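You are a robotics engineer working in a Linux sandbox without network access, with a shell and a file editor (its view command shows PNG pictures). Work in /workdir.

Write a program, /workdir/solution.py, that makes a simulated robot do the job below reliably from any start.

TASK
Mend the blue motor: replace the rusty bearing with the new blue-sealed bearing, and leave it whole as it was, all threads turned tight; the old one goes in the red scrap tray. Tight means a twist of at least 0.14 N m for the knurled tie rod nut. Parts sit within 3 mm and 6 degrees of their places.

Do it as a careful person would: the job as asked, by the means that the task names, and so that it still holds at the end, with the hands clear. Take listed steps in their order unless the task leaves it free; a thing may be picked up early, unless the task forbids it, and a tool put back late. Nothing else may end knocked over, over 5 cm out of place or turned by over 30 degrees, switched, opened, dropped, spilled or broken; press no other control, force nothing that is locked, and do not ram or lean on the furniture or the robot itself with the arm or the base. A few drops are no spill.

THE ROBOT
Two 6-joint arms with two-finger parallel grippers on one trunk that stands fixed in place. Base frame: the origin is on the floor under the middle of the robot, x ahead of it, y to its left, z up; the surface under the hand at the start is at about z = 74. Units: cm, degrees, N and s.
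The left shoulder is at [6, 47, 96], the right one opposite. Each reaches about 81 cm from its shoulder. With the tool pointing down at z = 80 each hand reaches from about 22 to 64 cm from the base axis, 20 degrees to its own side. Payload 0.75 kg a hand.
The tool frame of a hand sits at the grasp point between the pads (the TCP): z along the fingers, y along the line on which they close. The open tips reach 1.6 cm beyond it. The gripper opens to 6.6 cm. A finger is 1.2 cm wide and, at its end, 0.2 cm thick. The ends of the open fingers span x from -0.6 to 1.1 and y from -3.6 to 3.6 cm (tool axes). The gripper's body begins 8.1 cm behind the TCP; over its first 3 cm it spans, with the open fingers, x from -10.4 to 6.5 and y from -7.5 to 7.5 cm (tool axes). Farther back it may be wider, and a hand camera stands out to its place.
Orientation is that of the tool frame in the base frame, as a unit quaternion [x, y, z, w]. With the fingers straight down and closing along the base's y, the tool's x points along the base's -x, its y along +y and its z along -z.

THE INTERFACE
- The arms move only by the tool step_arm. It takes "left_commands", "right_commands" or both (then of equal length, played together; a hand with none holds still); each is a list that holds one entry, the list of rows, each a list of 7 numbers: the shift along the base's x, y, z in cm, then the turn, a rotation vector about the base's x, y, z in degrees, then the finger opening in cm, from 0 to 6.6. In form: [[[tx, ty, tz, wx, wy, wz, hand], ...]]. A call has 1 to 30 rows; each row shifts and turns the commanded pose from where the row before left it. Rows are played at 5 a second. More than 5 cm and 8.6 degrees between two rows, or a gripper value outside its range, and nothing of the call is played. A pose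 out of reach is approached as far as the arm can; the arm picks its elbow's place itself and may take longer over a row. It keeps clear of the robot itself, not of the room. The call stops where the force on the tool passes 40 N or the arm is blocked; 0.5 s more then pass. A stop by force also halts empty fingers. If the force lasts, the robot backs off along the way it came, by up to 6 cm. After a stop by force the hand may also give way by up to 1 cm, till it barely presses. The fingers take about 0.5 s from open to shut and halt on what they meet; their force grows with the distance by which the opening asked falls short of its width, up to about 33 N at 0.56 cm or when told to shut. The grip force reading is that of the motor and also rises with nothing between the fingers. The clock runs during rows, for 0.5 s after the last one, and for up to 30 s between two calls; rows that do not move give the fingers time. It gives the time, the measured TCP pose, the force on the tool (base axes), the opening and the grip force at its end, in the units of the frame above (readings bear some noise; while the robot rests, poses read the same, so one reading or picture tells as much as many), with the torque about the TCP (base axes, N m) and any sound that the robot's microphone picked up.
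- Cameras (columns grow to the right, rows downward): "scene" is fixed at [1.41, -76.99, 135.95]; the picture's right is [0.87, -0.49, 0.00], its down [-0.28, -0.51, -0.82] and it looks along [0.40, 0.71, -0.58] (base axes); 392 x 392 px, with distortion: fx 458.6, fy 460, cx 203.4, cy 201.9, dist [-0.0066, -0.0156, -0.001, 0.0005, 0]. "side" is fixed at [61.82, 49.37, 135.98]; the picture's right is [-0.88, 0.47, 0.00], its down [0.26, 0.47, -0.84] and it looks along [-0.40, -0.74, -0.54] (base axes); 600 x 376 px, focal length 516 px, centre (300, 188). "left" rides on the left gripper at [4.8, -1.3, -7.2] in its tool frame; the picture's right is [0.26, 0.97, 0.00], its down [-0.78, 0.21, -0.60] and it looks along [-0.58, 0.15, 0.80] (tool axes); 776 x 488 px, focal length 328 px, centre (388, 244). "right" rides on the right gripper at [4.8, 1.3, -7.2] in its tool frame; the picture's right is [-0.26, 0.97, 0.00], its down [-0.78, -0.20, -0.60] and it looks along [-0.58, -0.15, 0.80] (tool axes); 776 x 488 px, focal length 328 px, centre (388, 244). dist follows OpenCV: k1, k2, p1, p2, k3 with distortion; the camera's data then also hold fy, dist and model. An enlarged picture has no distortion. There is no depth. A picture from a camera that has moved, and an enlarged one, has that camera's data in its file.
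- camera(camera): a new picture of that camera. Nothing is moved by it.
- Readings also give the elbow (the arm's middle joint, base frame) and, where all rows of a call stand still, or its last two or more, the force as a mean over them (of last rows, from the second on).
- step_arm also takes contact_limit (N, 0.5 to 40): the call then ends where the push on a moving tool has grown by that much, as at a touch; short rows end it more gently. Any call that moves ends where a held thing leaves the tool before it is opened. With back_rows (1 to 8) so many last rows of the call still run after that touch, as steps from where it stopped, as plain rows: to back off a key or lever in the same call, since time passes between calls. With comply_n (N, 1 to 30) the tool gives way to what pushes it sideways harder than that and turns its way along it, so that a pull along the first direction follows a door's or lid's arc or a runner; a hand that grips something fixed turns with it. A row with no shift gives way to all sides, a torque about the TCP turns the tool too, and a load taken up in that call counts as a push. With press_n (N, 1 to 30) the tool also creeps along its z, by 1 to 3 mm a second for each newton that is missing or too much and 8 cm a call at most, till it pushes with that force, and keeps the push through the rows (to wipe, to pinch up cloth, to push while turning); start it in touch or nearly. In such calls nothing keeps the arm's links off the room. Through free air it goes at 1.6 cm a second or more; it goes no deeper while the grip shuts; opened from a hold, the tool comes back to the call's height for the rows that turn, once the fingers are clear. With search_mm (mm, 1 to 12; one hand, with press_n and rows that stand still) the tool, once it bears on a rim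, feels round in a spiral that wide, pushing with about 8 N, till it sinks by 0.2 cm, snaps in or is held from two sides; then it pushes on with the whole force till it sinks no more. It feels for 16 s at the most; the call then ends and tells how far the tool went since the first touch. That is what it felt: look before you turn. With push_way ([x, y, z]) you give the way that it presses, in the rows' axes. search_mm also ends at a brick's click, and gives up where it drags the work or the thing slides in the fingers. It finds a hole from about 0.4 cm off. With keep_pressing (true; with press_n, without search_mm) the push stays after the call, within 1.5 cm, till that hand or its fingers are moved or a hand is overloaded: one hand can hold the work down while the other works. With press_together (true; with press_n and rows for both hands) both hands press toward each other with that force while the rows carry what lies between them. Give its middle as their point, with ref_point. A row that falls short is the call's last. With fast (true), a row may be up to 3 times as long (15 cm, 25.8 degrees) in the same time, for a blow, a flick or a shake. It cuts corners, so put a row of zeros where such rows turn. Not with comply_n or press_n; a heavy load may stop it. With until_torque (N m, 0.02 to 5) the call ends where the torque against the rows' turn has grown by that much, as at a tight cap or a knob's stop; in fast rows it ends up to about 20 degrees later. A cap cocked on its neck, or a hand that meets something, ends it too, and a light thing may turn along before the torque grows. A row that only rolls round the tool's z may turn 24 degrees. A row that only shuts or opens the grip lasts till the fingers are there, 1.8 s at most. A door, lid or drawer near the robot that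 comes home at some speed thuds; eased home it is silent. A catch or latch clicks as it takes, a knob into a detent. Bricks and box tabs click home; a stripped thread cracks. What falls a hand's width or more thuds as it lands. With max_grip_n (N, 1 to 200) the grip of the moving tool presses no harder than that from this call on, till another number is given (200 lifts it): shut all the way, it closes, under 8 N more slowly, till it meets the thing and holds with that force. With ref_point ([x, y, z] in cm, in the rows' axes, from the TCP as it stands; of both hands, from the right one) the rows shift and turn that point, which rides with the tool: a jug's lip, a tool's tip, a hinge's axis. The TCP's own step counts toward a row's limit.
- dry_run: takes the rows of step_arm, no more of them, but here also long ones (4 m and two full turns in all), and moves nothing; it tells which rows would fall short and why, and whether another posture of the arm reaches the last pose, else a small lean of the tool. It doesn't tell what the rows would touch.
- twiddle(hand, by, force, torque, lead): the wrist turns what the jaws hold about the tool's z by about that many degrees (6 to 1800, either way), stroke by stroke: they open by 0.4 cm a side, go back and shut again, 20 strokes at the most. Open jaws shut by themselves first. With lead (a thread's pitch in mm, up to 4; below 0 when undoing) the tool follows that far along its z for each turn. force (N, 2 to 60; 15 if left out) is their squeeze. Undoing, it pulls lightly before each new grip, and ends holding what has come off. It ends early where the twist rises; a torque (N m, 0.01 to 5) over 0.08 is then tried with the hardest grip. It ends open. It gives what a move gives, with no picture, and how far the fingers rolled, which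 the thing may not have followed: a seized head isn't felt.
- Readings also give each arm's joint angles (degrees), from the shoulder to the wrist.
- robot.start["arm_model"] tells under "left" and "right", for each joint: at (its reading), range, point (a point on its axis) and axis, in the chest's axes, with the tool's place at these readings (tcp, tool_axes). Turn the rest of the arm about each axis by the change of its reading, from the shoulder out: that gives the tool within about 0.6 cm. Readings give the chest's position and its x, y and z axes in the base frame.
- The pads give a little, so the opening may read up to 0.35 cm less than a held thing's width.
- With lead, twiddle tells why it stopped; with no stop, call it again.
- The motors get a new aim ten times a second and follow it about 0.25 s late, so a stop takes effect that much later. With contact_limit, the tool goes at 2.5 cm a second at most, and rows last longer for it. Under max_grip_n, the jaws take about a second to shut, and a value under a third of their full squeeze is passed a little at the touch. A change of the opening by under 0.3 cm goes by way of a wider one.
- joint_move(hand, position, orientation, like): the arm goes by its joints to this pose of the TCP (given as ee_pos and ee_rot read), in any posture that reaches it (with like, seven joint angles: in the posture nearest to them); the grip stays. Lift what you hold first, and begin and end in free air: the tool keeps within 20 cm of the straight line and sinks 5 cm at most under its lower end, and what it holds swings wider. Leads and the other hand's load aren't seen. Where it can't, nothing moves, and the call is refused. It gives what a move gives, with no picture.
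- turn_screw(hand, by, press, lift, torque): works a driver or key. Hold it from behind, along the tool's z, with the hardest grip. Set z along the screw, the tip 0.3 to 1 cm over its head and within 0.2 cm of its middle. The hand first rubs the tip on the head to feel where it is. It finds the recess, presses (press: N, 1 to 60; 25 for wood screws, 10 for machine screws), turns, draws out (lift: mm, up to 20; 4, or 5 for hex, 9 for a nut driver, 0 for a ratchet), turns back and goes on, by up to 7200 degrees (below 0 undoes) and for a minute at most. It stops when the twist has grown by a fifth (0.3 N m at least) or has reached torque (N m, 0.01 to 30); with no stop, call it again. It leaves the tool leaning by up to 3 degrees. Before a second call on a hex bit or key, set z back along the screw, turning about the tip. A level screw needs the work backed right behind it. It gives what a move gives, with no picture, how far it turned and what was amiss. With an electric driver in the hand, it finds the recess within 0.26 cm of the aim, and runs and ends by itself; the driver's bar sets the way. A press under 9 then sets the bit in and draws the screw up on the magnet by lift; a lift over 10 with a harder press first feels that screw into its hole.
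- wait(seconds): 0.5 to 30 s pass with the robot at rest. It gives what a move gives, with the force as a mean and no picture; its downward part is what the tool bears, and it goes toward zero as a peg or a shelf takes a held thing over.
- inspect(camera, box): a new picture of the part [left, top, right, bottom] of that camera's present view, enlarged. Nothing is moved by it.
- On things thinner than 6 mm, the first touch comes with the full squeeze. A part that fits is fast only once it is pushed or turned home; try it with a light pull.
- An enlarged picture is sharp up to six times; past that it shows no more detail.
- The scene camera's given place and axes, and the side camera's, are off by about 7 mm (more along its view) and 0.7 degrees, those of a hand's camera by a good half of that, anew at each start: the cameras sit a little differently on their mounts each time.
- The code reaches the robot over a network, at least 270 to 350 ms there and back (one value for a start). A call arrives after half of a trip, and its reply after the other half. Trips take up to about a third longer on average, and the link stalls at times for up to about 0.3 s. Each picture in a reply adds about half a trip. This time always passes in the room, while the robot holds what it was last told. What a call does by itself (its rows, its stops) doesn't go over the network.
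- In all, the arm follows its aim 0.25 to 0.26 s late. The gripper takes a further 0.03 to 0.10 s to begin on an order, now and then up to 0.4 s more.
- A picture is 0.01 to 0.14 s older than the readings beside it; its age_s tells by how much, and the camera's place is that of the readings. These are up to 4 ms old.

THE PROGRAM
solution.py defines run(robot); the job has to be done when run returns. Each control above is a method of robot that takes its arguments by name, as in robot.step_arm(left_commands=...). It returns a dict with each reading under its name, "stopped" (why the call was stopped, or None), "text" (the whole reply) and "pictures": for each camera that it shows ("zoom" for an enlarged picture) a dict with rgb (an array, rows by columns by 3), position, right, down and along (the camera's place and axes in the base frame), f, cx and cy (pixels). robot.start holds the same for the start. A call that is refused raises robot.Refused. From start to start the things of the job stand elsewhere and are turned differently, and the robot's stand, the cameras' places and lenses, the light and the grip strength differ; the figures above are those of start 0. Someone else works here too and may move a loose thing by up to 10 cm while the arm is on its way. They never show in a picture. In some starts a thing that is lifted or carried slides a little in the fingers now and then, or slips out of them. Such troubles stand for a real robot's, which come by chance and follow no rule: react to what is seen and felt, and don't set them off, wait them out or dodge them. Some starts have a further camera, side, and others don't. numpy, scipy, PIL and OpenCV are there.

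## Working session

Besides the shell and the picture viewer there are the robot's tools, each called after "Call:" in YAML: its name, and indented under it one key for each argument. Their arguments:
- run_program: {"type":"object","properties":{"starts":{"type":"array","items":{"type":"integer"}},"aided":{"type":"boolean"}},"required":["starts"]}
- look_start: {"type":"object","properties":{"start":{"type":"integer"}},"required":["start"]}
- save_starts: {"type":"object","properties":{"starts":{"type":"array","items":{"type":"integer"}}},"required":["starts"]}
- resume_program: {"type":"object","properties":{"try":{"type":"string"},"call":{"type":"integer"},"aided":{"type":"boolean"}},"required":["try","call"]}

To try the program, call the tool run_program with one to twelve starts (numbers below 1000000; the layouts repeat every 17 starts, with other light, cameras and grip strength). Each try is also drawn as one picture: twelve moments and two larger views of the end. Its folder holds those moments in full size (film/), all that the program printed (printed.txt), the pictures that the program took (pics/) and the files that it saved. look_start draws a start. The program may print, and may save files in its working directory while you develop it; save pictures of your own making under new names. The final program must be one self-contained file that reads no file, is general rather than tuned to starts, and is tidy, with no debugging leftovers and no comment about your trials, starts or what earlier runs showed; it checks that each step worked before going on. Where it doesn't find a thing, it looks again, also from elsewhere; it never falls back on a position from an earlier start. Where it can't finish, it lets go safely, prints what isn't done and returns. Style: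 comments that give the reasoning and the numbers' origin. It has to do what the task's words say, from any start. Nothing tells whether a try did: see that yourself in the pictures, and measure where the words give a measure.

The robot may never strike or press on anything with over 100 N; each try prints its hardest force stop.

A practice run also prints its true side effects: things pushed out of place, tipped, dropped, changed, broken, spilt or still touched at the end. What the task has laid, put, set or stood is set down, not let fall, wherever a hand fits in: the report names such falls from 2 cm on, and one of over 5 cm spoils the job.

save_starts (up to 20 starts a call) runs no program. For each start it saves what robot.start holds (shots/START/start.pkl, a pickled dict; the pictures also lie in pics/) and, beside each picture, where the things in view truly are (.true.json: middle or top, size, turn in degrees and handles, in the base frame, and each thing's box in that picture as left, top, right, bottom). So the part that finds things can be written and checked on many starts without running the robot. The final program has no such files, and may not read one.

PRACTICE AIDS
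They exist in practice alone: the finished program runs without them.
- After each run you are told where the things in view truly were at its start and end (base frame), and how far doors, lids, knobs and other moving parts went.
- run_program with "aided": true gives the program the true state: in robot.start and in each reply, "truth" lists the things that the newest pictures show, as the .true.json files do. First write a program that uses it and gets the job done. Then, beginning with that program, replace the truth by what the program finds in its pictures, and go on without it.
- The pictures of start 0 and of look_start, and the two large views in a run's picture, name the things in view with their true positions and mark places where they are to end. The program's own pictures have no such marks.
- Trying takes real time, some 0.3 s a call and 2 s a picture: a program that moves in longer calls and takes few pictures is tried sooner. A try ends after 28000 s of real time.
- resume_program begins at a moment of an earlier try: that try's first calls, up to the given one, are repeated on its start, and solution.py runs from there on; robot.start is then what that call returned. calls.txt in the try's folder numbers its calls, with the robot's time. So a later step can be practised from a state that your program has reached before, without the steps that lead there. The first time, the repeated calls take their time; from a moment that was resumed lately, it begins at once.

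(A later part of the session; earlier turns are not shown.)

```bash
cd /workdir && cat src/h_job.py
```

```text
YAWS = np.arange(0.0, 360.0, 15.0)
LEANS = (0.0, 4.0, 8.0, 12.0, 16.0, 20.0, 25.0, 30.0, 36.0, 42.0, -8.0, -16.0)
MOST_LEAN_AT_MOTOR = 25.0
NUT_ROLL, STROKE, NUT_PITCH, NUT_REST = 90.0, 288.0, 0.08, 0.45
TIGHT = 0.14


def opening_for(shape):
    return shape.width + 1.2


def pecks(shape):
    """Small shifts and turns round a seat, the nearest first."""
    shifts = [np.zeros(3), *circle(shape.play, 0.0, 4), *circle(1.2 * shape.play, 0.0, 4) @ turn(UP * 45.0),
              *circle(2.2 * shape.play, 0.0, 7)]
    spins = [0.0, 0.0, 2.0, -2.0, 0.0] if shape is SHIELD else [0.0]
    return [(shift, spins[k % len(spins)]) for k, shift in enumerate(shifts)]


class Job:
    def __init__(self, robot):
        self.robot, self.bench = robot, Bench()
        self.hands = [Hand(robot, "left"), Hand(robot, "right")]
        self.tray, self.new = Part(TRAY), Part(NEW_BEARING)
        self.bench.parts += [self.tray, self.new]
        self.worker = None

    # ---- moving about

    def rest(self, hand):
        if hand.resting:
            return
        tool = hand.upright(hand.chain.shoulder * [0.0, 0.75, 0.0] + [28.0, 0.0, 104.0])
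        if self.bench.motor:
            self.travel(hand, tool)
        else:
            hand.jump(tool.place, tool.rot)
        hand.resting = True

    def travel(self, hand, tool, opening=None, within=None):
        """Up as far as need be, across, and down to a pose, with the other hand out of the way."""
        hanging, radius = 1.9, 5.0
        if hand.part:
            hull = hand.part.hull(pose=hand.tool @ hand.grasp.inverse())
            hanging, radius = max(hanging, hand.place[2] - hull[:, 2].min()), max(radius, hand.part.shape.radius + 1.0)
        height = self.bench.clear_height(hand.place, tool.place, hanging, radius, [hand.part])
        if hand.place[2] < height - 0.4:
            hand.go(hand.tool.shifted(UP * (height - hand.place[2])), pace=2.0)
        roll = hand.roll(tool) - hand.roll(hand.tool)
        if abs(roll) > 100.0 and not hand.grip(hand.opening, 0, roll):
            raise Trouble(f"the {hand.side} arm was stopped: {hand.stopped}")
        if tool.place[2] < height - 0.4:
            hand.go(tool.shifted(UP * (height - tool.place[2])), opening=opening)
        hand.go(tool, opening=opening, within=within)

    def use(self, hand):
        for other in self.hands:
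            if other is not hand:
                self.rest(other)
        return hand

    def nearest_hand(self, place):
        return min(self.hands, key=lambda hand: hand.distance(place) - (hand is self.worker) * 2.0)

    # ---- planning

    def effort(self, hand, part, tool, on_motor, without=()):
        """What speaks against holding a part with the tool in this pose; infinite where it can't be done."""
        bench, shape = self.bench, part.shape
        top = bench.motor.place[2] + SHAFT_TOP + 2.0 + shape.tip + 1.6
        roll = hand.roll(tool)
        if on_motor and shape is NUT:
            return abs(roll - NUT_ROLL) / 30.0 + 10.0 * tool.rot[2, 2] + 10.0
        if max(hand.stretch(tool), hand.stretch(tool.shifted(UP * (top - tool.place[2])))) > EASY_REACH:
            return np.inf
        if abs(roll) > 140.0 or hand.distance(tool.place) < 20.0:
            return np.inf
        gap = bench.gap(hand.corners(tool, opening_for(shape)), bench.bodies([part, *without], not on_motor))
        return np.inf if gap < -0.5 else (roll / 90.0) ** 2 + 2.0 * max(0.0, 2.0 - gap) ** 2

    def plan(self, hand, part, goal=None, to_motor=False, pose=None):
        """The best grasp (effort, hand, grasp) that also lets the hand put the part at a goal."""
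        shape, best = part.shape, (np.inf, hand, None)
        for lean in LEANS:
            if abs(lean) / 5.0 > best[0]:
                continue
            if (part.on_motor or to_motor) and abs(lean) > (0.0 if shape is NUT else MOST_LEAN_AT_MOTOR):
                continue
            grasps = [shape.grasp(yaw, lean) for yaw in YAWS]
            efforts = abs(lean) / 5.0 + np.array([self.effort(hand, part, (pose or part.pose) @ grasp, part.on_motor)
                                                  for grasp in grasps])
            if goal and efforts.min() < best[0]:
                there = np.array([self.effort(hand, part, goal @ grasp, to_motor, [self.tray]) for grasp in grasps])
                efforts += np.min([np.roll(there, -int(spin / 15.0)) + extra
                                   for spin, extra in self.spins(shape, to_motor)], axis=0)
            if efforts.min() < best[0]:
                best = (efforts.min(), hand, grasps[np.argmin(efforts)])
        return best

    @staticmethod
    def spins(shape, on_motor):
        """The turns that a part may be put down with, each with what speaks against it."""
        if on_motor and shape.period:
            return [(spin, 6.0 * (spin != 0)) for spin in np.arange(0.0, 360.0, shape.period)]
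        return [(spin, 0.0) for spin in YAWS]

    def best_turn(self, hand, goal, on_motor, without=()):
        """The goal of the held part, turned as suits the hand best, and the effort of it."""
        return min(((self.effort(hand, hand.part, goal.spun(spin) @ hand.grasp, on_motor, without) + extra,
                     goal.spun(spin)) for spin, extra in self.spins(hand.part.shape, on_motor)), key=lambda pair: pair[0])

    def free_spot(self, hand, taker, goal=None, to_motor=False):
        """A bare place on the table for the held part, from which the taker can fetch it and put it at a goal."""
        bench, part = self.bench, hand.part
        room = max(part.shape.radius, 4.5) + 2.5
        other = self.hands[hand is self.hands[0]]

        def drawback(place):
            crowding = sum(max(0.0, room + radius - norm((place - foot)[:2])) for foot, radius, _ in bench.bodies([part]))
            crowding += max(0.0, 18.0 - norm(place - bench.motor.place)) + max(0.0, 24.0 - place[0])
            far = sum(max(0.0, each.distance(place) - 52.0) for each in (hand, taker))
            near = max(0.0, 28.0 - hand.distance(place))
            in_the_way = max(0.0, 72.0 - other.distance(place)) * (taker is hand)
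            return norm(place - bench.motor.place) + 6.0 * crowding + 1.5 * (far + near) + in_the_way

        best = (np.inf, None)
        for place in sorted(grid(bench.motor.place, [32, 36, 0], 2.0), key=drawback)[:500]:
            if drawback(place) > best[0]:
                break
            if bench.bare(place, part.shape.radius + 1.5):
                effort, pose = self.best_turn(hand, Pose(place), False)
                if taker is not hand and effort + drawback(place) < best[0]:
                    effort += self.plan(taker, part, goal, to_motor, pose)[0]
                if effort + drawback(place) < best[0]:
                    best = (effort + drawback(place), pose)
        if not best[1]:
            raise Trouble(f"there is no room for the {part.shape.name}")
        return best[1]

    # ---- looking

    def fixed_views(self):
        return [View(self.robot.camera(camera=name)["pictures"][name])
                for name in ("scene", "side") if name in self.robot.start["pictures"]]

    def overviews(self, hand, place):
        """Pictures all round, from high over a place or as near it as the hand gets."""
        outward = (place - hand.chain.shoulder) * [1.0, 1.0, 0.0]
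        place = place * [1.0, 1.0, 0.0] - outward * max(0.0, 1.0 - 50.0 / norm(outward)) + UP * 103.0
        for roll in (0.0, 120.0, -120.0):
            self.travel(self.use(hand), hand.upright(place, roll), opening=6.6)
            yield hand.view()

    def examine(self, hand, part, reach, spin_doubt=180.0):
        """Measure a resting part within reach of where it is thought to be, and level the hand by it."""
        shape, view = part.shape, hand.view(part.hull(reach))
        if hand.part:
            view.cover(hand.part.hull(0.3, hand.tool @ hand.grasp.inverse()))
        shaft = [(0.6, 0.0, self.bench.motor.place[2] + SHAFT_TOP - part.pose.place[2])]
        solids = shaft if part.on_motor and shape in (SHIELD, OLD_BEARING, NEW_BEARING) else []
        found = spot([view], shape, grid(part.pose.place, [reach, reach, 0.0], scan_step(shape)))
        doubt = 0.3 if part.on_motor and shape.radius < 2.0 else hand.slant_doubt
        pose = max((fit_shape(view, shape, Pose(place, part.pose.rot), doubt, spin_doubt, solids)
                    for place in (part.pose.place, found.place)), key=lambda pose: pose.quality)
        if pose.quality < SEEN or pose.tilt() > 2.0 * hand.slant_doubt + 1.0:
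            return False
        part.pose = hand.level(pose)
        return True

    def sighting(self, part, views):
        """Where a part that lies on the table shows in these pictures."""
        shape = part.shape
        places = grid(self.bench.motor.place, [32.0, 42.0, 0.0], scan_step(shape))
        places = places[places[:, 0] > PLATFORM_EDGE]
        for place in part.not_at:
            places = places[np.linalg.norm((places - place)[:, :2], axis=1) > shape.radius / 2 + 1.0]
        pose = spot([self.bench.mask(view, [part]) for view in views], shape, places)
        return pose if pose.quality > 0.5 else None

    def search(self, part):
        """Look for a part round where it was last, then from other places."""
        motor = self.bench.motor.place
        places = [part.pose.place] if part.pose else []
        part.pose, part.on_motor = None, False
        for place in places + [motor + shift for shift in ((0, 16, 0), (0, -16, 0), (14, 0, 0), (-12, 0, 0))]:
            for view in self.overviews(self.nearest_hand(place), place):
                part.pose = self.sighting(part, [view])
                if part.pose:
                    return
        raise Trouble(f"the {part.shape.name} is nowhere to be seen")

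    def survey(self):
        """Find the motor, the leaflet, the tray and the new bearing. Gives the cowl."""
        bench = self.bench
        for hand in self.hands:
            self.rest(hand)
            if hand.camera.quality < 0.8:
                picture = self.robot.camera(camera=hand.side)["pictures"][hand.side]
                hand.camera = max(hand.camera, find_camera(picture, hand.stated_camera, hand.width),
                                  key=lambda pose: pose.quality)
        fixed = self.fixed_views()
        views = fixed + [View(picture) for picture in self.robot.start["pictures"].values()]
        bench.motor = spot(views, MOTOR, grid(np.array([42.0, 0.0, TABLE]), [22.0, 40.0, 0.0], 1.0))
        hand = self.worker = min(self.hands, key=lambda hand: hand.distance(bench.motor.place + [0.0, 4.0, 0.0]))
        cowl = self.add(COWL, bench.motor.shifted(UP * 9.6))
        for shift in (np.zeros(3), *circle(7.0, 0.0, 4)):
            cowl.pose = bench.motor.shifted(shift + UP * 9.6)
            self.travel(hand, cowl.pose @ self.plan(hand, cowl)[2] @ Pose([2.0, 0.0, -10.0]))
            if self.examine(hand, cowl, 9.0):
                break
        else:
            raise Trouble("the motor is nowhere to be seen")
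        bench.motor = Pose(cowl.pose.place - UP * 9.6)
        bench.views = fixed + list(self.overviews(hand, bench.motor.place))
        leaflet = spot(bench.views, LEAFLET, grid(bench.motor.place + [26.0, 0.0, 0.0], [18.0, 45.0, 0.0], 1.2))
        bench.leaflet = leaflet if leaflet.quality > 0.5 else None
        for part in (self.tray, self.new):
            part.pose = self.sighting(part, bench.views)
            if not part.pose:
                self.search(part)
        return cowl

    def add(self, shape, pose):
        part = Part(shape, pose, on_motor=True)
        self.bench.parts.append(part)
        return part

    # ---- taking and putting

    def approach(self, hand, part, grasp):
        """Bring the open fingers round a part. False if it isn't where it was thought to be."""
        shape, planned = part.shape, part.pose
        opening, hover = opening_for(shape), shape.height - shape.tip + 0.9
        self.travel(self.use(hand), planned @ grasp @ Pose([0.0, 0.0, -5.0 - shape.radius / 2]), opening)
        if not self.examine(hand, part, 1.5 if part.on_motor else 4.0):
            part.not_at.append(planned.place)
            self.search(part)
            return False
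        if norm(part.pose.place - planned.place) > 2.5 or abs(heading(planned.rot.T @ part.pose.rot[:, 0])) > 25.0:
            return False
        hand.go((part.pose @ grasp).shifted(UP * hover), within=0.2)
        seen = part.pose
        if not self.examine(hand, part, 0.8, 8.0) or norm(part.pose.place - seen.place) > 0.6:
            return False
        if part.on_motor and not part.seat:
            part.seat, part.slant = part.pose, hand.slant
        part.not_at = []
        hand.go(part.pose @ grasp, within=0.15, pace=1.0)
        return True

    def close(self, hand, part, grasp):
        hand.grip(0.0, 4)
        if not hand.holds(part.shape):
            raise Trouble(f"the fingers shut to {hand.width:.1f} cm, not on the {part.shape.name}")
        hand.part, hand.grasp = part, grasp

    def fetch(self, part, hands, goal=None, to_motor=False):
        """Take hold of a part with one of these hands so that it can put it at a goal, if need be by way of the table."""
        for _ in range(10):
            if not part.pose:
                self.search(part)
            takers = [part.hand] if part.on_motor and part.hand else self.hands
            plans = [self.plan(hand, part, goal, to_motor) for hand in takers if hand in hands]
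            effort, hand, grasp = min(plans + [(np.inf, None, None)], key=lambda plan: plan[0])
            direct = effort < np.inf
            if not direct:
                effort, hand, grasp = min((self.plan(hand, part) for hand in takers), key=lambda plan: plan[0])
            if effort == np.inf:
                raise Trouble(f"no hand gets at the {part.shape.name}")
            if not self.approach(hand, part, grasp):
                continue
            if part.on_motor and part.shape is NUT:
                self.unscrew(hand, part)
            else:
                self.close(hand, part, grasp)
            self.lift(hand)
            if direct:
                return hand
            taker = min(hands, key=lambda hand: hand.distance(goal.place))
            self.set_down(hand, self.free_spot(hand, taker, goal, to_motor))
        raise Trouble(f"the {part.shape.name} could not be taken")

    def lift(self, hand):
        part = hand.part
        rise = part.shape.entry + 0.8 if part.on_motor else 1.5
        hand.go((part.pose @ hand.grasp).shifted(UP * rise), pace=0.7)
        if not hand.holds(part.shape) or hand.place[2] < (part.pose @ hand.grasp).place[2] + rise - 0.6:
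            raise Trouble(f"the {part.shape.name} didn't come along")
        part.on_motor = False

    def sink(self, hand, tool, lowest, step):
        """Lower the tool in steps toward a height over this pose till something holds it up. Gives its height."""
        height = hand.place[2] - tool.place[2]
        for aim in np.linspace(height, lowest, int(np.ceil((height - lowest) / step)) + 1)[1:]:
            hand.go(tool.shifted(UP * aim), pace=0.5, rest=0)
            height = hand.place[2] - tool.place[2]
            if height > aim + 0.3:
                break
        return height

    def release(self, hand, pose):
        part = hand.part
        hand.grip(opening_for(part.shape))
        part.pose, hand.part = pose, None
        hand.go(hand.tool.shifted(UP * (part.shape.height - part.shape.tip + 1.2)), pace=1.2)

    def set_down(self, hand, goal):
        tool = goal @ hand.grasp
        self.travel(hand, tool.shifted(UP * 1.3), within=0.3)
        self.release(hand, goal.shifted(UP * self.sink(hand, tool, -1.3, 0.45)))

    def measure_hold(self, hand):
        """See how the part sits in the fingers; it may have slid down or swung about the pads."""
        part, held = hand.part, hand.grasp.inverse()
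        view = hand.view(part.hull(0.6, hand.tool @ held))
        best = Pose(held.place, quality=0.0)
        for swing in (0.0, 5.0, -5.0, 11.0, -11.0, 18.0, -18.0, 27.0, -27.0):
            for slide in (0.0, 0.4, 0.8):
                pivot = Pose([part.shape.bite, 0.0, 1.1])
                guess = hand.tool @ pivot @ Pose([0.0, 0.0, slide], turn([0.0, swing, 0.0])) @ pivot.inverse() @ held
                best = max(best, fit_shape(view, part.shape, guess, 3.0, 10.0), key=lambda pose: pose.quality)
                if best.quality > 0.62:
                    break
            if best.quality > 0.62:
                break
        if best.quality < SEEN:
            raise Trouble(f"the {part.shape.name} isn't seen in the fingers")
        hand.grasp = best.inverse() @ hand.tool
        return best

    def park(self, part):
        """Take a part off the motor and set it on the table."""
        if part.on_motor:
            hand = self.fetch(part, [part.hand])
            self.set_down(hand, self.free_spot(hand, hand))

    def scrap(self, part):
        """Set a part down in the middle of the tray."""
        tray = self.tray
        hand = self.fetch(part, self.hands, tray.pose.shifted(UP * 0.4))
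        for _ in range(4):
            goal = self.best_turn(hand, tray.pose.shifted(UP * 0.4), False, [tray])[1]
            self.travel(hand, goal @ hand.grasp @ Pose([-2.0, 0.0, -12.0]))
            planned = tray.pose.place
            seen = spot([hand.view()], TRAY, grid(planned, [14.0, 14.0, 0.0], 0.4))
            if seen.quality > 0.35:
                tray.pose = seen
            if seen.quality > 0.5 and norm(seen.place - planned) < 3.0:
                break
        else:
            raise Trouble("the scrap tray isn't where it was")
        self.set_down(hand, self.best_turn(hand, tray.pose.shifted(UP * 0.4), False, [tray])[1])

    def insert(self, hand):
        """Lower the held part onto its seat, feeling round for the way in where it stands on something."""
        part, shape = hand.part, hand.part.shape
        if part.hand:
            hand.slant = part.slant
        goal = self.best_turn(hand, part.seat, True)[1]
        rest = NUT_REST if shape is NUT else 0.0
        self.travel(hand, (goal @ hand.grasp).shifted(UP * (shape.entry + 1.0)))
        if not part.hand:
            stator = Part(STATOR, goal.shifted(-0.4 * UP))
            if not self.examine(hand, stator, 1.5):
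                raise Trouble("the open motor isn't seen")
            goal = part.seat = stator.pose.shifted(0.4 * UP)
        for shift, spin in pecks(shape):
            self.measure_hold(hand)
            tool = goal.shifted(shift).spun(spin) @ hand.grasp
            hand.go(tool.shifted(UP * (hand.place[2] - tool.place[2])), within=0.4 * shape.play)
            height = self.sink(hand, tool, rest - 0.3, 0.35 if shape is NUT else 0.5)
            if shape.clicks and height < 1.0:
                for push in (10.0, 18.0):
                    hand.go(tool.shifted(-0.1 * UP), push=-push * UP, rest=2)
                    if "click" in hand.heard:
                        break
            pose = self.measure_hold(hand)
            if pose.place[2] - goal.place[2] < rest + 0.3 and pose.tilt() < 5.0:
                return pose
            hand.go(hand.tool.shifted(UP * 1.2), pace=0.6)
        raise Trouble(f"the {shape.name} doesn't go on")

    def fit(self, part):
        hand = self.fetch(part, [part.hand] if part.hand else self.hands, part.seat, True)
        pose = self.insert(hand)
        part.on_motor = True
        if part.shape is NUT:
            self.screw_on(hand, part)
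            pose = part.seat
        self.release(hand, pose)
        if not self.examine(hand, part, 0.8, 8.0):
            raise Trouble(f"the {part.shape.name} isn't seen on the motor")
        miss = part.seat.inverse() @ part.pose
        if norm(miss.place[:2]) > 0.6 or abs(miss.place[2]) > 0.25:
            raise Trouble(f"the {part.shape.name} is {norm(miss.place):.2f} cm off its seat")

    # ---- nuts

    def regrip(self, hand, nut, height, roll):
        """Open, roll to where the next stroke begins and centre the fingers on the nut."""
        if not hand.grip(opening_for(NUT) - 0.1, 2, roll - hand.roll(hand.tool)):
            raise Trouble(f"the {hand.side} hand met something at the nut: {hand.stopped}")
        place = nut.seat.place + UP * height
        hand.go(Pose(place) @ NUT.grasp(hand.azimuth(place) + roll, 0.0), within=0.15)

    def unscrew(self, hand, nut):
        """Stroke after stroke, till a light pull lifts the nut."""
        for stroke in range(16):
            self.regrip(hand, nut, min(NUT_REST, NUT_PITCH * stroke * STROKE / 360.0), -STROKE / 2)
            if not hand.grip(0.0, 4, STROKE) or abs(hand.width - NUT.width) > 0.3:
                raise Trouble("the fingers lost the nut")
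            if stroke >= 4:
                before = hand.tool
                hand.go(before.shifted(UP * 0.9), pace=0.45)
                if hand.place[2] > before.place[2] + 0.5 and abs(hand.width - NUT.width) < 0.3:
                    hand.part, hand.grasp = nut, nut.seat.shifted(UP * NUT_REST).inverse() @ before
                    nut.pose = nut.seat.shifted(UP * NUT_REST)
                    return
        raise Trouble("the nut doesn't come off")

    def screw_on(self, hand, nut):
        for stroke in range(16):
            self.regrip(hand, nut, max(0.0, NUT_REST - NUT_PITCH * stroke * STROKE / 360.0), STROKE / 2)
            hand.grip(0.0, 4)
            if not hand.grip(0.0, 0, -STROKE, until_torque=0.12, push=-6.0 * UP * (stroke < 2)):
                break
        else:
            raise Trouble("the nut turns on and on")
        for _ in range(2):
            self.regrip(hand, nut, 0.0, NUT_ROLL)
            hand.grip(0.0, 5)
            place, rot = hand.aim
            for angle in (0, 0, 0, 1, 2, 3, 4, 5, 6, 8, 10, 13, 16, 20, 25, 30, 35, 40):
                hand.play([(place, turn(rot[:, 2] * angle) @ rot, 0.0)] * 2)

    # ---- the job

    def let_go(self, hand, part):
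        """After a mishap: set down what the hand still holds, or open it, and get clear."""
        if hand.part and hand.holds(part.shape):
            part.on_motor = False
            self.set_down(hand, self.free_spot(hand, hand))
            return
        if hand.part and not part.on_motor:
            part.pose = Pose([*hand.place[:2], self.bench.motor.place[2]])
        hand.part = None
        hand.grip(opening_for(part.shape))
        hand.go(hand.tool.shifted(UP * 4.0), pace=1.0)

    def persist(self, step, part):
        """Do a step, and begin it anew where something goes wrong."""
        busy = False
        for _ in range(6):
            try:
                for hand in self.hands:
                    if busy and not hand.resting:
                        self.let_go(hand, part)
                return step(part)
            except Trouble as trouble:
                print(f"{part.shape.name}: {trouble}")
                busy = True
        raise Trouble(f"giving up at the {part.shape.name}")

    def work(self):
        bench = self.bench
        cowl = self.survey()
        cowl.hand = self.worker
        self.persist(self.park, cowl)
        bench.motor = Pose(cowl.seat.place - UP * 9.6)
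        fan = self.add(FAN, bench.motor.shifted(UP * 12.9))
        fan.hand = self.worker
        self.persist(self.park, fan)
        shield = self.add(SHIELD, bench.motor.shifted(UP * 10.0))
        nuts = []
        self.look_at_shield(self.worker, shield)
        for x in (-4.5, 4.5):
            nuts.append(self.add(NUT, shield.pose @ Pose([x, 0.0, 0.6])))
        nuts.sort(key=lambda nut: self.worker.distance(nut.pose.place))
        for nut in nuts:
            nut.hand = self.nearest_hand(nut.pose.place)
            if nut.hand is not self.worker:
                self.look_at_shield(nut.hand, shield)
            self.persist(self.park, nut)
        shield.hand = self.worker
        self.persist(self.park, shield)
        old = self.add(OLD_BEARING, shield.seat.shifted(UP * 0.4))
        self.persist(self.scrap, old)
        self.new.seat = shield.seat.shifted(UP * 0.4)
        for part in (self.new, shield, *reversed(nuts), fan, cowl):
            self.persist(self.fit, part)
        for hand in self.hands:
            self.rest(hand)

    def look_at_shield(self, hand, shield):
        for _ in range(3):
            self.travel(self.use(hand), shield.pose @ self.plan(hand, shield)[2] @ Pose([0.0, 0.0, -8.0]), 6.6)
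            if self.examine(hand, shield, 2.5):
                return
        raise Trouble("the end shield isn't seen")


def run(robot):
    Job(robot).work()
```

```bash
cd /workdir && ls; ls dev; cat dev/build.py dev/hook.py dev/trace.py dev/brief.py dev/s.sh dev/rec.py; ls tries 2>/dev/null | tail -30
```

```text
dev
pics
runs
shots
solution.py
src
start0
__pycache__
base0.py
base1.py
brief.py
build.py
cal1.py
cal2.py
cal3.py
cal4.py
cal5.py
ex.py
exp1.py
fing.py
fr1.py
fr2.py
hook.py
kin0.py
lib.py
mod1.py
mont.py
pfit.py
plot.py
rec.py
s.sh
spy.py
st1.py
stop1.py
trace.py
vis0.py
import glob,sys,ast
code='\n\n'.join(open(f).read().rstrip('\n')+'\n' for f in sorted(glob.glob('/workdir/src/[a-z]_*.py')))
if 'clean' not in sys.argv: code+="\n\nexec(compile(open('/workdir/dev/hook.py').read(),'hook','exec'))\n"
ast.parse(code);open('/workdir/solution.py','w').write(code);print(len(code.split('\n')),'lines')
# dev only: logs what the program does beside the truth
import pickle,traceback,builtins,time,functools
np.set_printoptions(suppress=True,precision=2,linewidth=220)
def _log(*a):
    with open('log.txt','a') as f: builtins.print(*a,file=f)
class _Spy:
    def __init__(s,r): s._r=r;s.start=r.start;s.Refused=r.Refused;s.n=0;s.truth=r.start.get('truth');s.clock=0;s.pics=[];s.calls=[];s.fits=[]
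    def __getattr__(s,name):
        f=getattr(s._r,name)
        def g(**k):
            r=f(**k);s.n+=1;s.truth=r.get('truth');s.clock=r.get('clock',s.clock)
            if name in('camera','inspect'):
                for c,p in r['pictures'].items():
                    q=dict(p);q['rgb']=cv2.imencode('.jpg',np.asarray(p['rgb'])[...,::-1],[cv2.IMWRITE_JPEG_QUALITY,97,cv2.IMWRITE_JPEG_SAMPLING_FACTOR,cv2.IMWRITE_JPEG_SAMPLING_FACTOR_444])[1];s.pics.append(dict(n=s.n,cam=k.get('camera'),pic=q,truth=s.truth))
                line=f"{s.n} {name} {k} pic{len(s.pics)-1}"
            else:
                side=k.get('hand') or ('left' if 'left_commands' in k else 'right')
                rows=k.get(side+'_commands',[[]])[0];d=np.sum(rows,0)[:6].round(2).tolist() if rows else ''
                o={a:b for a,b in k.items() if 'commands' not in a and a not in('hand','position','orientation')}
                ex=[l for l in r['text'].split('\n') if l and not l.startswith(('left','right','chest','clock','stopped','stops so','truth'))]
                line=f"{s.n} {side[0]} t{r.get('clock')} n{len(rows)} {d} {round(rows[-1][6],2) if rows else name} {o or ''} -> {r.get(side+'_ee_pos')} F{r.get(side+'_mean force',r.get(side+'_force'))} Tz{r.get(side+'_ft_torque',[0,0,0])[2]} w{r.get(side+'_gripper_width')} g{r.get(side+'_gripper_force')} {r.get('stopped') or ''} {ex or ''} {_tr(s,_cur[0]) if _cur[0] else ''}"
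                s.calls.append(dict(n=s.n,name=name,k=k,r={a:b for a,b in r.items() if a not in('pictures','text')}))
                if r.get('stopped') or ex: _log('      !',s.n,(r.get('stopped') or '')[:110],ex)
            _log('        ',line) if 0 else open('spy.txt','a').write(line+'\n')
            return r
        return g
def print(*a):_log('>>>',*a,_tr(_S[0],_cur[0]) if _cur[0] else '');builtins.print(*a)
_NAMES={'cowl':'cowl','fan':'cream fan','nut':'nut','end shield':'shield','rusty bearing':'rusty','new bearing':'sealed','scrap tray':'scrap tray','open motor':'blue motor'}
_cur=[None];_S=[None];_depth=[0]
def _truth(s,part):
    T=[t for t in (s.truth or []) if _NAMES[part.shape.name] in t['name'] and 'centre' in t]
    if not T:return None
    ref=part.pose.place if part.pose else np.zeros(3)
    for h in _S[1].hands if len(_S)>1 else []:
        if h.part is part: ref=h.place
    return min(T,key=lambda t:norm(np.array(t['centre'])-ref))
def _tr(s,part):
    t=_truth(s,part)
    return f"T{t['centre']} y{t['yaw']} t{t['tilt']}" if t else 'T-'
def _fmt(x):
    if isinstance(x,Pose):return f"{x.place} y{heading(x.rot[:,0]):.1f} t{x.tilt():.1f} q{x.quality:.2f}"
    if isinstance(x,Part):return x.shape.name
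    if isinstance(x,Hand):return x.side
    if isinstance(x,(list,tuple)):return '['+','.join(map(_fmt,x))+']'
    if isinstance(x,float):return '%.2f'%x
    if isinstance(x,View):return 'view'
    return str(x)
def _wrap(name,before):
    if not hasattr(Job,name):return
    f=getattr(Job,name)
    def g(self,*a,**k):
        s=_S[0];part=next((x for x in a if isinstance(x,Part)),None) or next((x.part for x in a if isinstance(x,Hand)),None)
        hand=next((x for x in a if isinstance(x,Hand)),None)
        if part:_cur[0]=part
        ind='  '*_depth[0]
        if before:_log(f"{ind}[{s.n} t{s.clock:.0f}] {name} {_fmt(a)}")
        _depth[0]+=1;g0=hand.grasp if hand else None
        try:r=f(self,*a,**k)
        finally:_depth[0]-=1
        ex=''
        if name=='examine':ex=f"{_fmt(part.pose) if r else ''} slant{turn_vector(hand.slant)} {_tr(s,part)} pic{len(s.pics)-1} fits{[round(float(x['pose'].quality),2) for x in s.fits if x['pic']==len(s.pics)-1]}"
        if name=='measure_hold' and hand.grasp:d=hand.grasp.inverse();ex=f"inhand{d.place} turn{turn_vector(d.rot@g0.rot)} {_tr(s,part)} pic{len(s.pics)-1}"
        if name in('sink','release'):ex=f"F{hand.force.round(0)} {_tr(s,part)}"
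        if name=='survey':ex=f"leaflet {_fmt(self.bench.leaflet)} tray {_fmt(self.tray.pose)} {_tr(s,self.tray)} new {_fmt(self.new.pose)} cams {[(h.camera.place-h.stated_camera.place,round(h.camera.quality,2)) for h in self.hands]}"
        if name=='approach' and r:ex=f"roll {hand.roll(hand.tool):.0f} lean {180-hand.tool.tilt():.1f} stretch {hand.stretch(hand.tool):.1f} miss {hand.place-(part.pose@a[2]).place}"
        if not before or ex:_log(f"{ind}[{s.n} t{s.clock:.0f}] {name} {_fmt(part) if part else ''} -> {_fmt(r)} {ex}")
        return r
    setattr(Job,name,g)
for _n in('park','fit','scrap','search','unscrew','screw_on','insert','set_down','survey','tighten','let_go','upend'):_wrap(_n,True)
for _n in('examine','measure_hold','sink','release','sighting','approach','twist'):_wrap(_n,False)
_fit0=fit_shape
def fit_shape(view,shape,guess,*a,**k):
    p=_fit0(view,shape,guess,*a,**k);s=_S[0];J=_S[1] if len(_S)>1 else None
    cam=s.pics[-1]['cam'];h=[h for h in J.hands if h.side==cam]
    if h:s.fits.append(dict(pic=len(s.pics)-1,shape=shape.name,guess=guess,pose=p,args=a,camera=Pose(view.place,view.axes.T),tool=h[0].tool,slant=h[0].slant,width=h[0].width,held=h[0].part is not None))
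    return p
_init0=Job.__init__
def _init(self,*a):_S.append(self);_init0(self,*a)
Job.__init__=_init
_run0=run
def run(robot):
    s=_S[0]=_Spy(robot);t=time.process_time()
    try:_run0(s)
    except BaseException:_log(traceback.format_exc());builtins.print('CRASH',traceback.format_exc()[-300:])
    finally:
        _log('END t',s.clock,'calls',s.n,'pics',len(s.pics),'cpu %.0f'%(time.process_time()-t))
        P=lambda p:(p.place,p.rot,p.quality)
        pickle.dump(dict(pics=s.pics,calls=s.calls,fits=[{k:P(v) if isinstance(v,Pose) else v for k,v in f.items()} for f in s.fits]),open('spy.pkl','wb'))
from rec import *
def R(q):return Rotation.from_quat(q).as_matrix()
def trace(run,st,side,until_stop=True):
    D=load(run,st);S=pickle.load(open(f'/workdir/shots/{st%17}/start.pkl','rb'));out=[]
    class Rb:start=S
    arm=Arm(Rb,side)
    for c in D['calls']:
        k,r=c['k'],c['r']
        if c['name']=='joint_move':
            if k['hand']==side:arm.aim=(np.array(k['position']),R(k['orientation']))
            continue
        if side+'_commands' not in k:continue
        if r.get('stopped') and until_stop:break
        q0=arm.q;arm.read(r);p,rot=arm.aim
        for row in k[side+'_commands'][0]:p=p+row[:3];rot=turn(row[3:6])@rot
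        arm.aim=(p,rot)
        qa=arm.chain.inverse(*arm.aim,arm.q);J=arm.chain.forward(arm.q)[2]
        tau=(np.degrees(J[:3]).T/100)@arm.force+J[3:].T@arm.torque
        out.append(dict(n=c['n'],q=arm.q,dq=arm.q-q0,res=qa-arm.q-arm.lead(arm.q,np.zeros(6)),tau=tau,sa=norm(p-19.97*rot[:,2]-arm.chain.shoulder),sm=norm(arm.place-19.97*arm.rot[:,2]-arm.chain.shoulder),w=arm.opening,F=arm.force,qr=np.array(r[side+'_joint angles'])[JOINTS]))
    return out
if __name__=='__main__':
  for st in(4,10,12,3,6):
    T=[t for t in trace(21,st,'left')]
    q3=np.array([t['q'][2] for t in T]);res=np.array([t['res'] for t in T]);tau=np.array([t['tau'] for t in T]);ds=np.array([t['sa']-t['sm'] for t in T]);dq=np.array([t['q']-t['qr'] for t in T])
    print('start',st,len(T))
    for lo,hi in((0,20),(20,26),(26,32),(32,40),(40,50),(50,70),(70,130)):
        m=(q3>=lo)&(q3<hi)
        if m.sum()>2:
            e=res[m]+GIVE*tau[m]
            print('  J3',lo,hi,m.sum(),'res',np.median(res[m],0),'res+give*tau',np.median(e,0),'sd',e.std(0)[[1,2,4]],'ds %.2f'%np.median(ds[m]),'q-qr %.2f'%np.median(dq[m,2]))
import sys,glob,re
run=int(sys.argv[1])
for d in sorted(glob.glob(f'/workdir/runs/{run:03d}_start*'),key=lambda d:int(d.split('start')[1])):
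    try:L=open(d+'/log.txt').read().split('\n')
    except: print(d,'no log');continue
    print('==',d.split('/')[-1],[l for l in L if l.startswith('END')])
    last=''
    for l in L:
        if re.match(r'\[\d+ t\d+\] (park|fit|scrap)',l):last=l
        if l.startswith('>>>') or ' ~ ' in l or 'Trouble:' in l or 'Error' in l or 'Refused' in l or(' ! ' in l and 'pop' not in l and 'click' not in l and 'torque' not in l):print('  ',last[:28].ljust(28),l.strip()[:170])
#!/bin/bash
# s.sh run start from to
sed -n "$3,$4p" /workdir/runs/$(printf %03d $1)_start$2/spy.txt | sed 's/; the commanded pose is now the measured one//; s/stopped in //; s/{.until_torque.: /{ut/' | sed -E 's/, /,/g; s/ +/ /g' | cut -c1-${5:-200}
from lib import *
def load(run,start):
    return pickle.load(open(f'/workdir/runs/{run:03d}_start{start}/spy.pkl','rb'))
def image(D,i): return cv2.imdecode(D['pics'][i]['pic']['rgb'],1)
def fits(D,i=None,shape=None): return [f for f in D['fits'] if (i is None or f['pic']==i) and (shape is None or f['shape']==shape)]
def viewof(D,f):
    p=dict(D['pics'][f['pic']]['pic']);p['rgb']=image(D,f['pic'])[...,::-1]
    v=View(p,Pose(*f['camera']))
    for s in(-1,1):v.cover(Pose(*f['tool']).at(finger_corners(f['width'],s)))
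    return v
SH={s.name:s for s in (COWL,FAN,NUT,SHIELD,OLD_BEARING,NEW_BEARING)}
def show(run,start,ids,out='/workdir/pics/o.png',cols=2,scale=1.0,g=.75):
    D=load(run,start)
    mont([(255*(image(D,i)/255)**g).astype(np.uint8) for i in ids],out,cols,scale,ids)
if __name__=='__main__':
    ids=[int(x) for x in sys.argv[3:]]
    show(int(sys.argv[1]),sys.argv[2],ids,cols=2 if len(ids)<=6 else 3,scale=1.0 if len(ids)<=4 else .75 if len(ids)<=6 else .6)
```

```bash
cd /workdir; python3 dev/brief.py 21 | cut -c1-190 | head -90
```

```text
== 021_start0 ['END t 1034.0 calls 512 pics 50 cpu 33']
   [255 t567] fit [nut]         ! 319 stopped in row 6 (right hand): the held thing left the tool; the commanded pose is now the measured one []
   [369 t785] fit [nut]         >>> nut: the nut is 0.33 cm off its seat T[37.0, 4.5, 86.0] y-102.0 t0
   [457 t933] fit [nut]         >>> nut: the left arm stays 1.0 cm off its aim T[37.0, 4.5, 86.0] y-102.0 t0
   [464 t945] fit [nut]         >>> nut: the fingers lost the nut T[37.0, 4.5, 86.0] y-102.0 t0
   [483 t981] fit [nut]         >>> nut: the left arm stays 1.1 cm off its aim T[37.0, 4.5, 86.0] y-102.0 t0
   [501 t1014] fit [nut]        >>> nut: the left arm stays 1.1 cm off its aim T[37.0, 4.5, 86.0] y-102.0 t0
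   [509 t1029] fit [nut]        >>> nut: the left arm stays 1.2 cm off its aim T[37.0, 4.5, 86.0] y-102.0 t0
   [509 t1029] fit [nut]        <run_path>.Trouble: giving up at the nut
== 021_start1 ['END t 551.2 calls 270 pics 31 cpu 27']
   [51 t102] park [nut]         ! 90  ['heard: thud']
   [51 t102] park [nut]         ! 91 stopped in row 1 (left hand): the held thing left the tool; the commanded pose is now the measured one []
   [51 t102] park [nut]         >>> nut: the left arm was stopped: stopped in row 1 (left hand): the held thing left the tool; the commanded pose is now the measured one T[42.0, 10.5, 85.6] 
   [93 t214] park [nut]         ! 145 stopped in row 5 (left hand): the held thing left the tool; the commanded pose is now the measured one []
   [93 t214] park [nut]         >>> nut: the left arm was stopped: stopped in row 5 (left hand): the held thing left the tool; the commanded pose is now the measured one T[42.5, 10.5, 86.3] 
   [147 t343] park [end shield] >>> end shield: the fingers shut to 1.2 cm, not on the end shield T[41.9, 15.0, 85.0] y-90.0 t0
   [185 t412] scrap [rusty bear >>> rusty bearing: the fingers shut to 1.2 cm, not on the rusty bearing T[42.0, 15.0, 84.9] y-89.0 t0
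   [202 t442] scrap [rusty bear >>> rusty bearing: the fingers shut to 1.1 cm, not on the rusty bearing T[42.0, 15.0, 84.9] y-89.0 t0
   [216 t465] scrap [rusty bear >>> rusty bearing: the fingers shut to 1.1 cm, not on the rusty bearing T[42.0, 15.0, 84.9] y-89.0 t0
   [230 t487] scrap [rusty bear >>> rusty bearing: the fingers shut to 1.2 cm, not on the rusty bearing T[42.0, 15.0, 84.9] y-89.0 t0
   [244 t509] scrap [rusty bear >>> rusty bearing: the fingers shut to 1.2 cm, not on the rusty bearing T[42.0, 15.0, 84.9] y-89.0 t0
   [258 t532] scrap [rusty bear >>> rusty bearing: the fingers shut to 1.2 cm, not on the rusty bearing T[42.0, 15.0, 84.9] y-89.0 t0
   [258 t532] scrap [rusty bear <run_path>.Trouble: giving up at the rusty bearing
== 021_start2 ['END t 1320.9 calls 689 pics 72 cpu 38']
   [306 t645] fit [nut]         ! 372 stopped in row 6 (left hand): the force on the tool passed its limit at 40 N (the readings are from after the  []
   [421 t862] fit [nut]         ! 522 stopped in row 7 (left hand): the force on the tool passed its limit at 40 N (the readings are from after the  []
   [570 t1134] fit [fan]        >>> fan: the left arm stays 1.4 cm off its aim T[37.8, 14.3, 115.1] y-92.0 t4
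   [570 t1134] fit [fan]        >>> fan: the left arm stays 1.7 cm off its aim T[33.9, 31.4, 75.9] y-58.0 t3
   [570 t1134] fit [fan]        >>> fan: the left arm stays 1.5 cm off its aim T[33.7, 31.7, 75.9] y-58.0 t2
   [570 t1134] fit [fan]        >>> fan: the left arm stays 1.5 cm off its aim T[33.8, 31.7, 75.9] y-57.0 t2
   [570 t1134] fit [fan]        >>> fan: the left arm stays 1.3 cm off its aim T[33.7, 31.8, 76.1] y-57.0 t2
   [570 t1134] fit [fan]        >>> fan: the left arm stays 1.4 cm off its aim T[33.7, 31.7, 75.9] y-57.0 t2
   [570 t1134] fit [fan]        <run_path>.Trouble: giving up at the fan
== 021_start3 ['END t 958.5 calls 444 pics 98 cpu 55']
   [150 t358] park [end shield] ! 165 stopped in row 12 (left hand): the held thing left the tool; the commanded pose is now the measured one []
   [150 t358] park [end shield] >>> end shield: the left arm was stopped: stopped in row 12 (left hand): the held thing left the tool; the commanded pose is now the measured one T[42.0, 0.1,
   [188 t431] scrap [rusty bear >>> rusty bearing: the rusty bearing is nowhere to be seen T[42.0, 0.0, 84.9] y-86.0 t0
   [243 t541] scrap [rusty bear >>> rusty bearing: the rusty bearing is nowhere to be seen T[42.0, 0.0, 84.9] y-86.0 t0
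   [286 t643] scrap [rusty bear >>> rusty bearing: the rusty bearing is nowhere to be seen T[42.0, 0.0, 84.9] y-86.0 t0
   [326 t739] scrap [rusty bear >>> rusty bearing: the rusty bearing is nowhere to be seen T[42.0, 0.0, 84.9] y-86.0 t0
   [366 t813] scrap [rusty bear >>> rusty bearing: the rusty bearing is nowhere to be seen T[42.0, 0.0, 84.9] y-86.0 t0
   [406 t888] scrap [rusty bear >>> rusty bearing: the rusty bearing is nowhere to be seen T[42.0, 0.0, 84.9] y-86.0 t0
   [406 t888] scrap [rusty bear <run_path>.Trouble: giving up at the rusty bearing
== 021_start4 ['END t 1628.2 calls 984 pics 185 cpu 56']
   [318 t672] fit [nut]         >>> nut: the left arm stays 1.2 cm off its aim T[46.6, 6.0, 114.5] y-29.0 t28
   [436 t845] fit [nut]         >>> nut: the left arm doesn't reach there T[46.5, 5.7, 122.4] y-26.0 t43
   [594 t1068] fit [nut]        >>> nut: the left arm stays 1.0 cm off its aim T[47.0, 6.0, 113.6] y-29.0 t27
   [698 t1218] fit [nut]        >>> nut: the left arm doesn't reach there T[46.8, 6.0, 120.8] y-25.0 t40
   [802 t1369] fit [nut]        >>> nut: the left arm stays 1.0 cm off its aim T[47.1, 5.6, 103.2] y-27.0 t13
   [866 t1466] fit [nut]        >>> nut: the left arm doesn't reach there T[46.5, 6.1, 121.1] y-20.0 t40
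   [866 t1466] fit [nut]        <run_path>.Trouble: giving up at the nut
== 021_start5 ['END t 1036.9 calls 496 pics 99 cpu 45']
   [255 t566] fit [nut]         >>> nut: the left arm stays 1.1 cm off its aim T[37.0, 5.5, 86.1] y88.0 t0
   [287 t630] fit [nut]         >>> nut: the nut is nowhere to be seen T-
   [338 t729] fit [nut]         >>> nut: the nut is nowhere to be seen T-
   [378 t807] fit [nut]         >>> nut: the nut is nowhere to be seen T-
   [418 t886] fit [nut]         >>> nut: the nut is nowhere to be seen T-
   [458 t964] fit [nut]         >>> nut: the nut is nowhere to be seen T-
   [458 t964] fit [nut]         <run_path>.Trouble: giving up at the nut
== 021_start6 ['END t 1167.4 calls 550 pics 101 cpu 49']
   [274 t604] fit [nut]         >>> nut: the left arm stays 1.3 cm off its aim T[42.0, 5.5, 85.6] y-3.0 t0
   [341 t755] fit [nut]         >>> nut: the nut is nowhere to be seen T[28.0, 21.9, 75.0] y-177.0 t0
   [392 t856] fit [nut]         >>> nut: the nut is nowhere to be seen T[28.0, 21.9, 75.0] y-177.0 t0
   [432 t936] fit [nut]         >>> nut: the nut is nowhere to be seen T[28.0, 21.9, 75.0] y-177.0 t0
   [472 t1015] fit [nut]        >>> nut: the nut is nowhere to be seen T[28.0, 21.9, 75.0] y-177.0 t0
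   [512 t1093] fit [nut]        >>> nut: the nut is nowhere to be seen T[28.0, 21.9, 75.0] y-177.0 t0
   [512 t1093] fit [nut]        <run_path>.Trouble: giving up at the nut
== 021_start7 ['END t 866.9 calls 420 pics 93 cpu 47']
   [167 t389] scrap [rusty bear >>> rusty bearing: the rusty bearing is nowhere to be seen T[37.0, 10.0, 84.9] y-89.0 t0
   [222 t498] scrap [rusty bear >>> rusty bearing: the rusty bearing is nowhere to be seen T[37.0, 10.0, 84.9] y-89.0 t0
   [262 t572] scrap [rusty bear >>> rusty bearing: the rusty bearing is nowhere to be seen T[37.0, 10.0, 84.9] y-89.0 t0
   [302 t648] scrap [rusty bear >>> rusty bearing: the rusty bearing is nowhere to be seen T[37.0, 10.0, 84.9] y-89.0 t0
   [342 t722] scrap [rusty bear >>> rusty bearing: the rusty bearing is nowhere to be seen T[37.0, 10.0, 84.9] y-89.0 t0
   [382 t797] scrap [rusty bear >>> rusty bearing: the rusty bearing is nowhere to be seen T[37.0, 10.0, 84.9] y-89.0 t0
   [382 t797] scrap [rusty bear <run_path>.Trouble: giving up at the rusty bearing
== 021_start9 ['END t 346.9 calls 153 pics 20 cpu 21']
   [98 t229] park [nut]         ! 127 stopped in row 6 (left hand): the held thing left the tool; the commanded pose is now the measured one []
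   [98 t229] park [nut]         >>> nut: the left arm was stopped: stopped in row 6 (left hand): the held thing left the tool; the commanded pose is now the measured one T[47.0, 5.5, 86.0] y
   [129 t307] park [nut]        >>> nut: the left arm stays 1.0 cm off its aim T[47.0, 5.5, 86.0] y-109.0 t0
   [135 t318] park [nut]        >>> nut: the left arm stays 6.9 cm off its aim T[47.0, 5.5, 86.0] y-109.0 t0
   [140 t324] park [nut]        >>> nut: the left arm stays 6.5 cm off its aim T[47.0, 5.5, 86.0] y-109.0 t0
   [145 t332] park [nut]        ! 148 stopped in row 7 (left hand): the force on the tool passed its limit at 52 N (the readings are from after the  []
   [145 t332] park [nut]        >>> nut: the left arm was stopped: stopped in row 7 (left hand): the force on the tool passed its limit at 52 N (the readings are from after the stop); the co
   [150 t342] park [nut]        >>> nut: the left arm stays 1.4 cm off its aim T[47.0, 5.5, 86.0] y-109.0 t0
   [150 t342] park [nut]        <run_path>.Trouble: giving up at the nut
== 021_start10 ['END t 1414.4 calls 768 pics 116 cpu 52']
   [224 t500] fit [end shield]  >>> end shield: the end shield doesn't go on T[42.7, 4.4, 90.1] y-90.0 t1
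   [427 t799] fit [end shield]  >>> end shield: the end shield doesn't go on T[42.7, 4.2, 96.0] y-90.0 t0
   [633 t1137] fit [end shield] >>> end shield: the left arm stays 3.8 cm off its aim T[23.4, 12.8, 75.0] y-72.0 t0
   [643 t1159] fit [end shield] >>> end shield: the left arm stays 1.2 cm off its aim T[42.0, 4.8, 98.2] y88.0 t1
```

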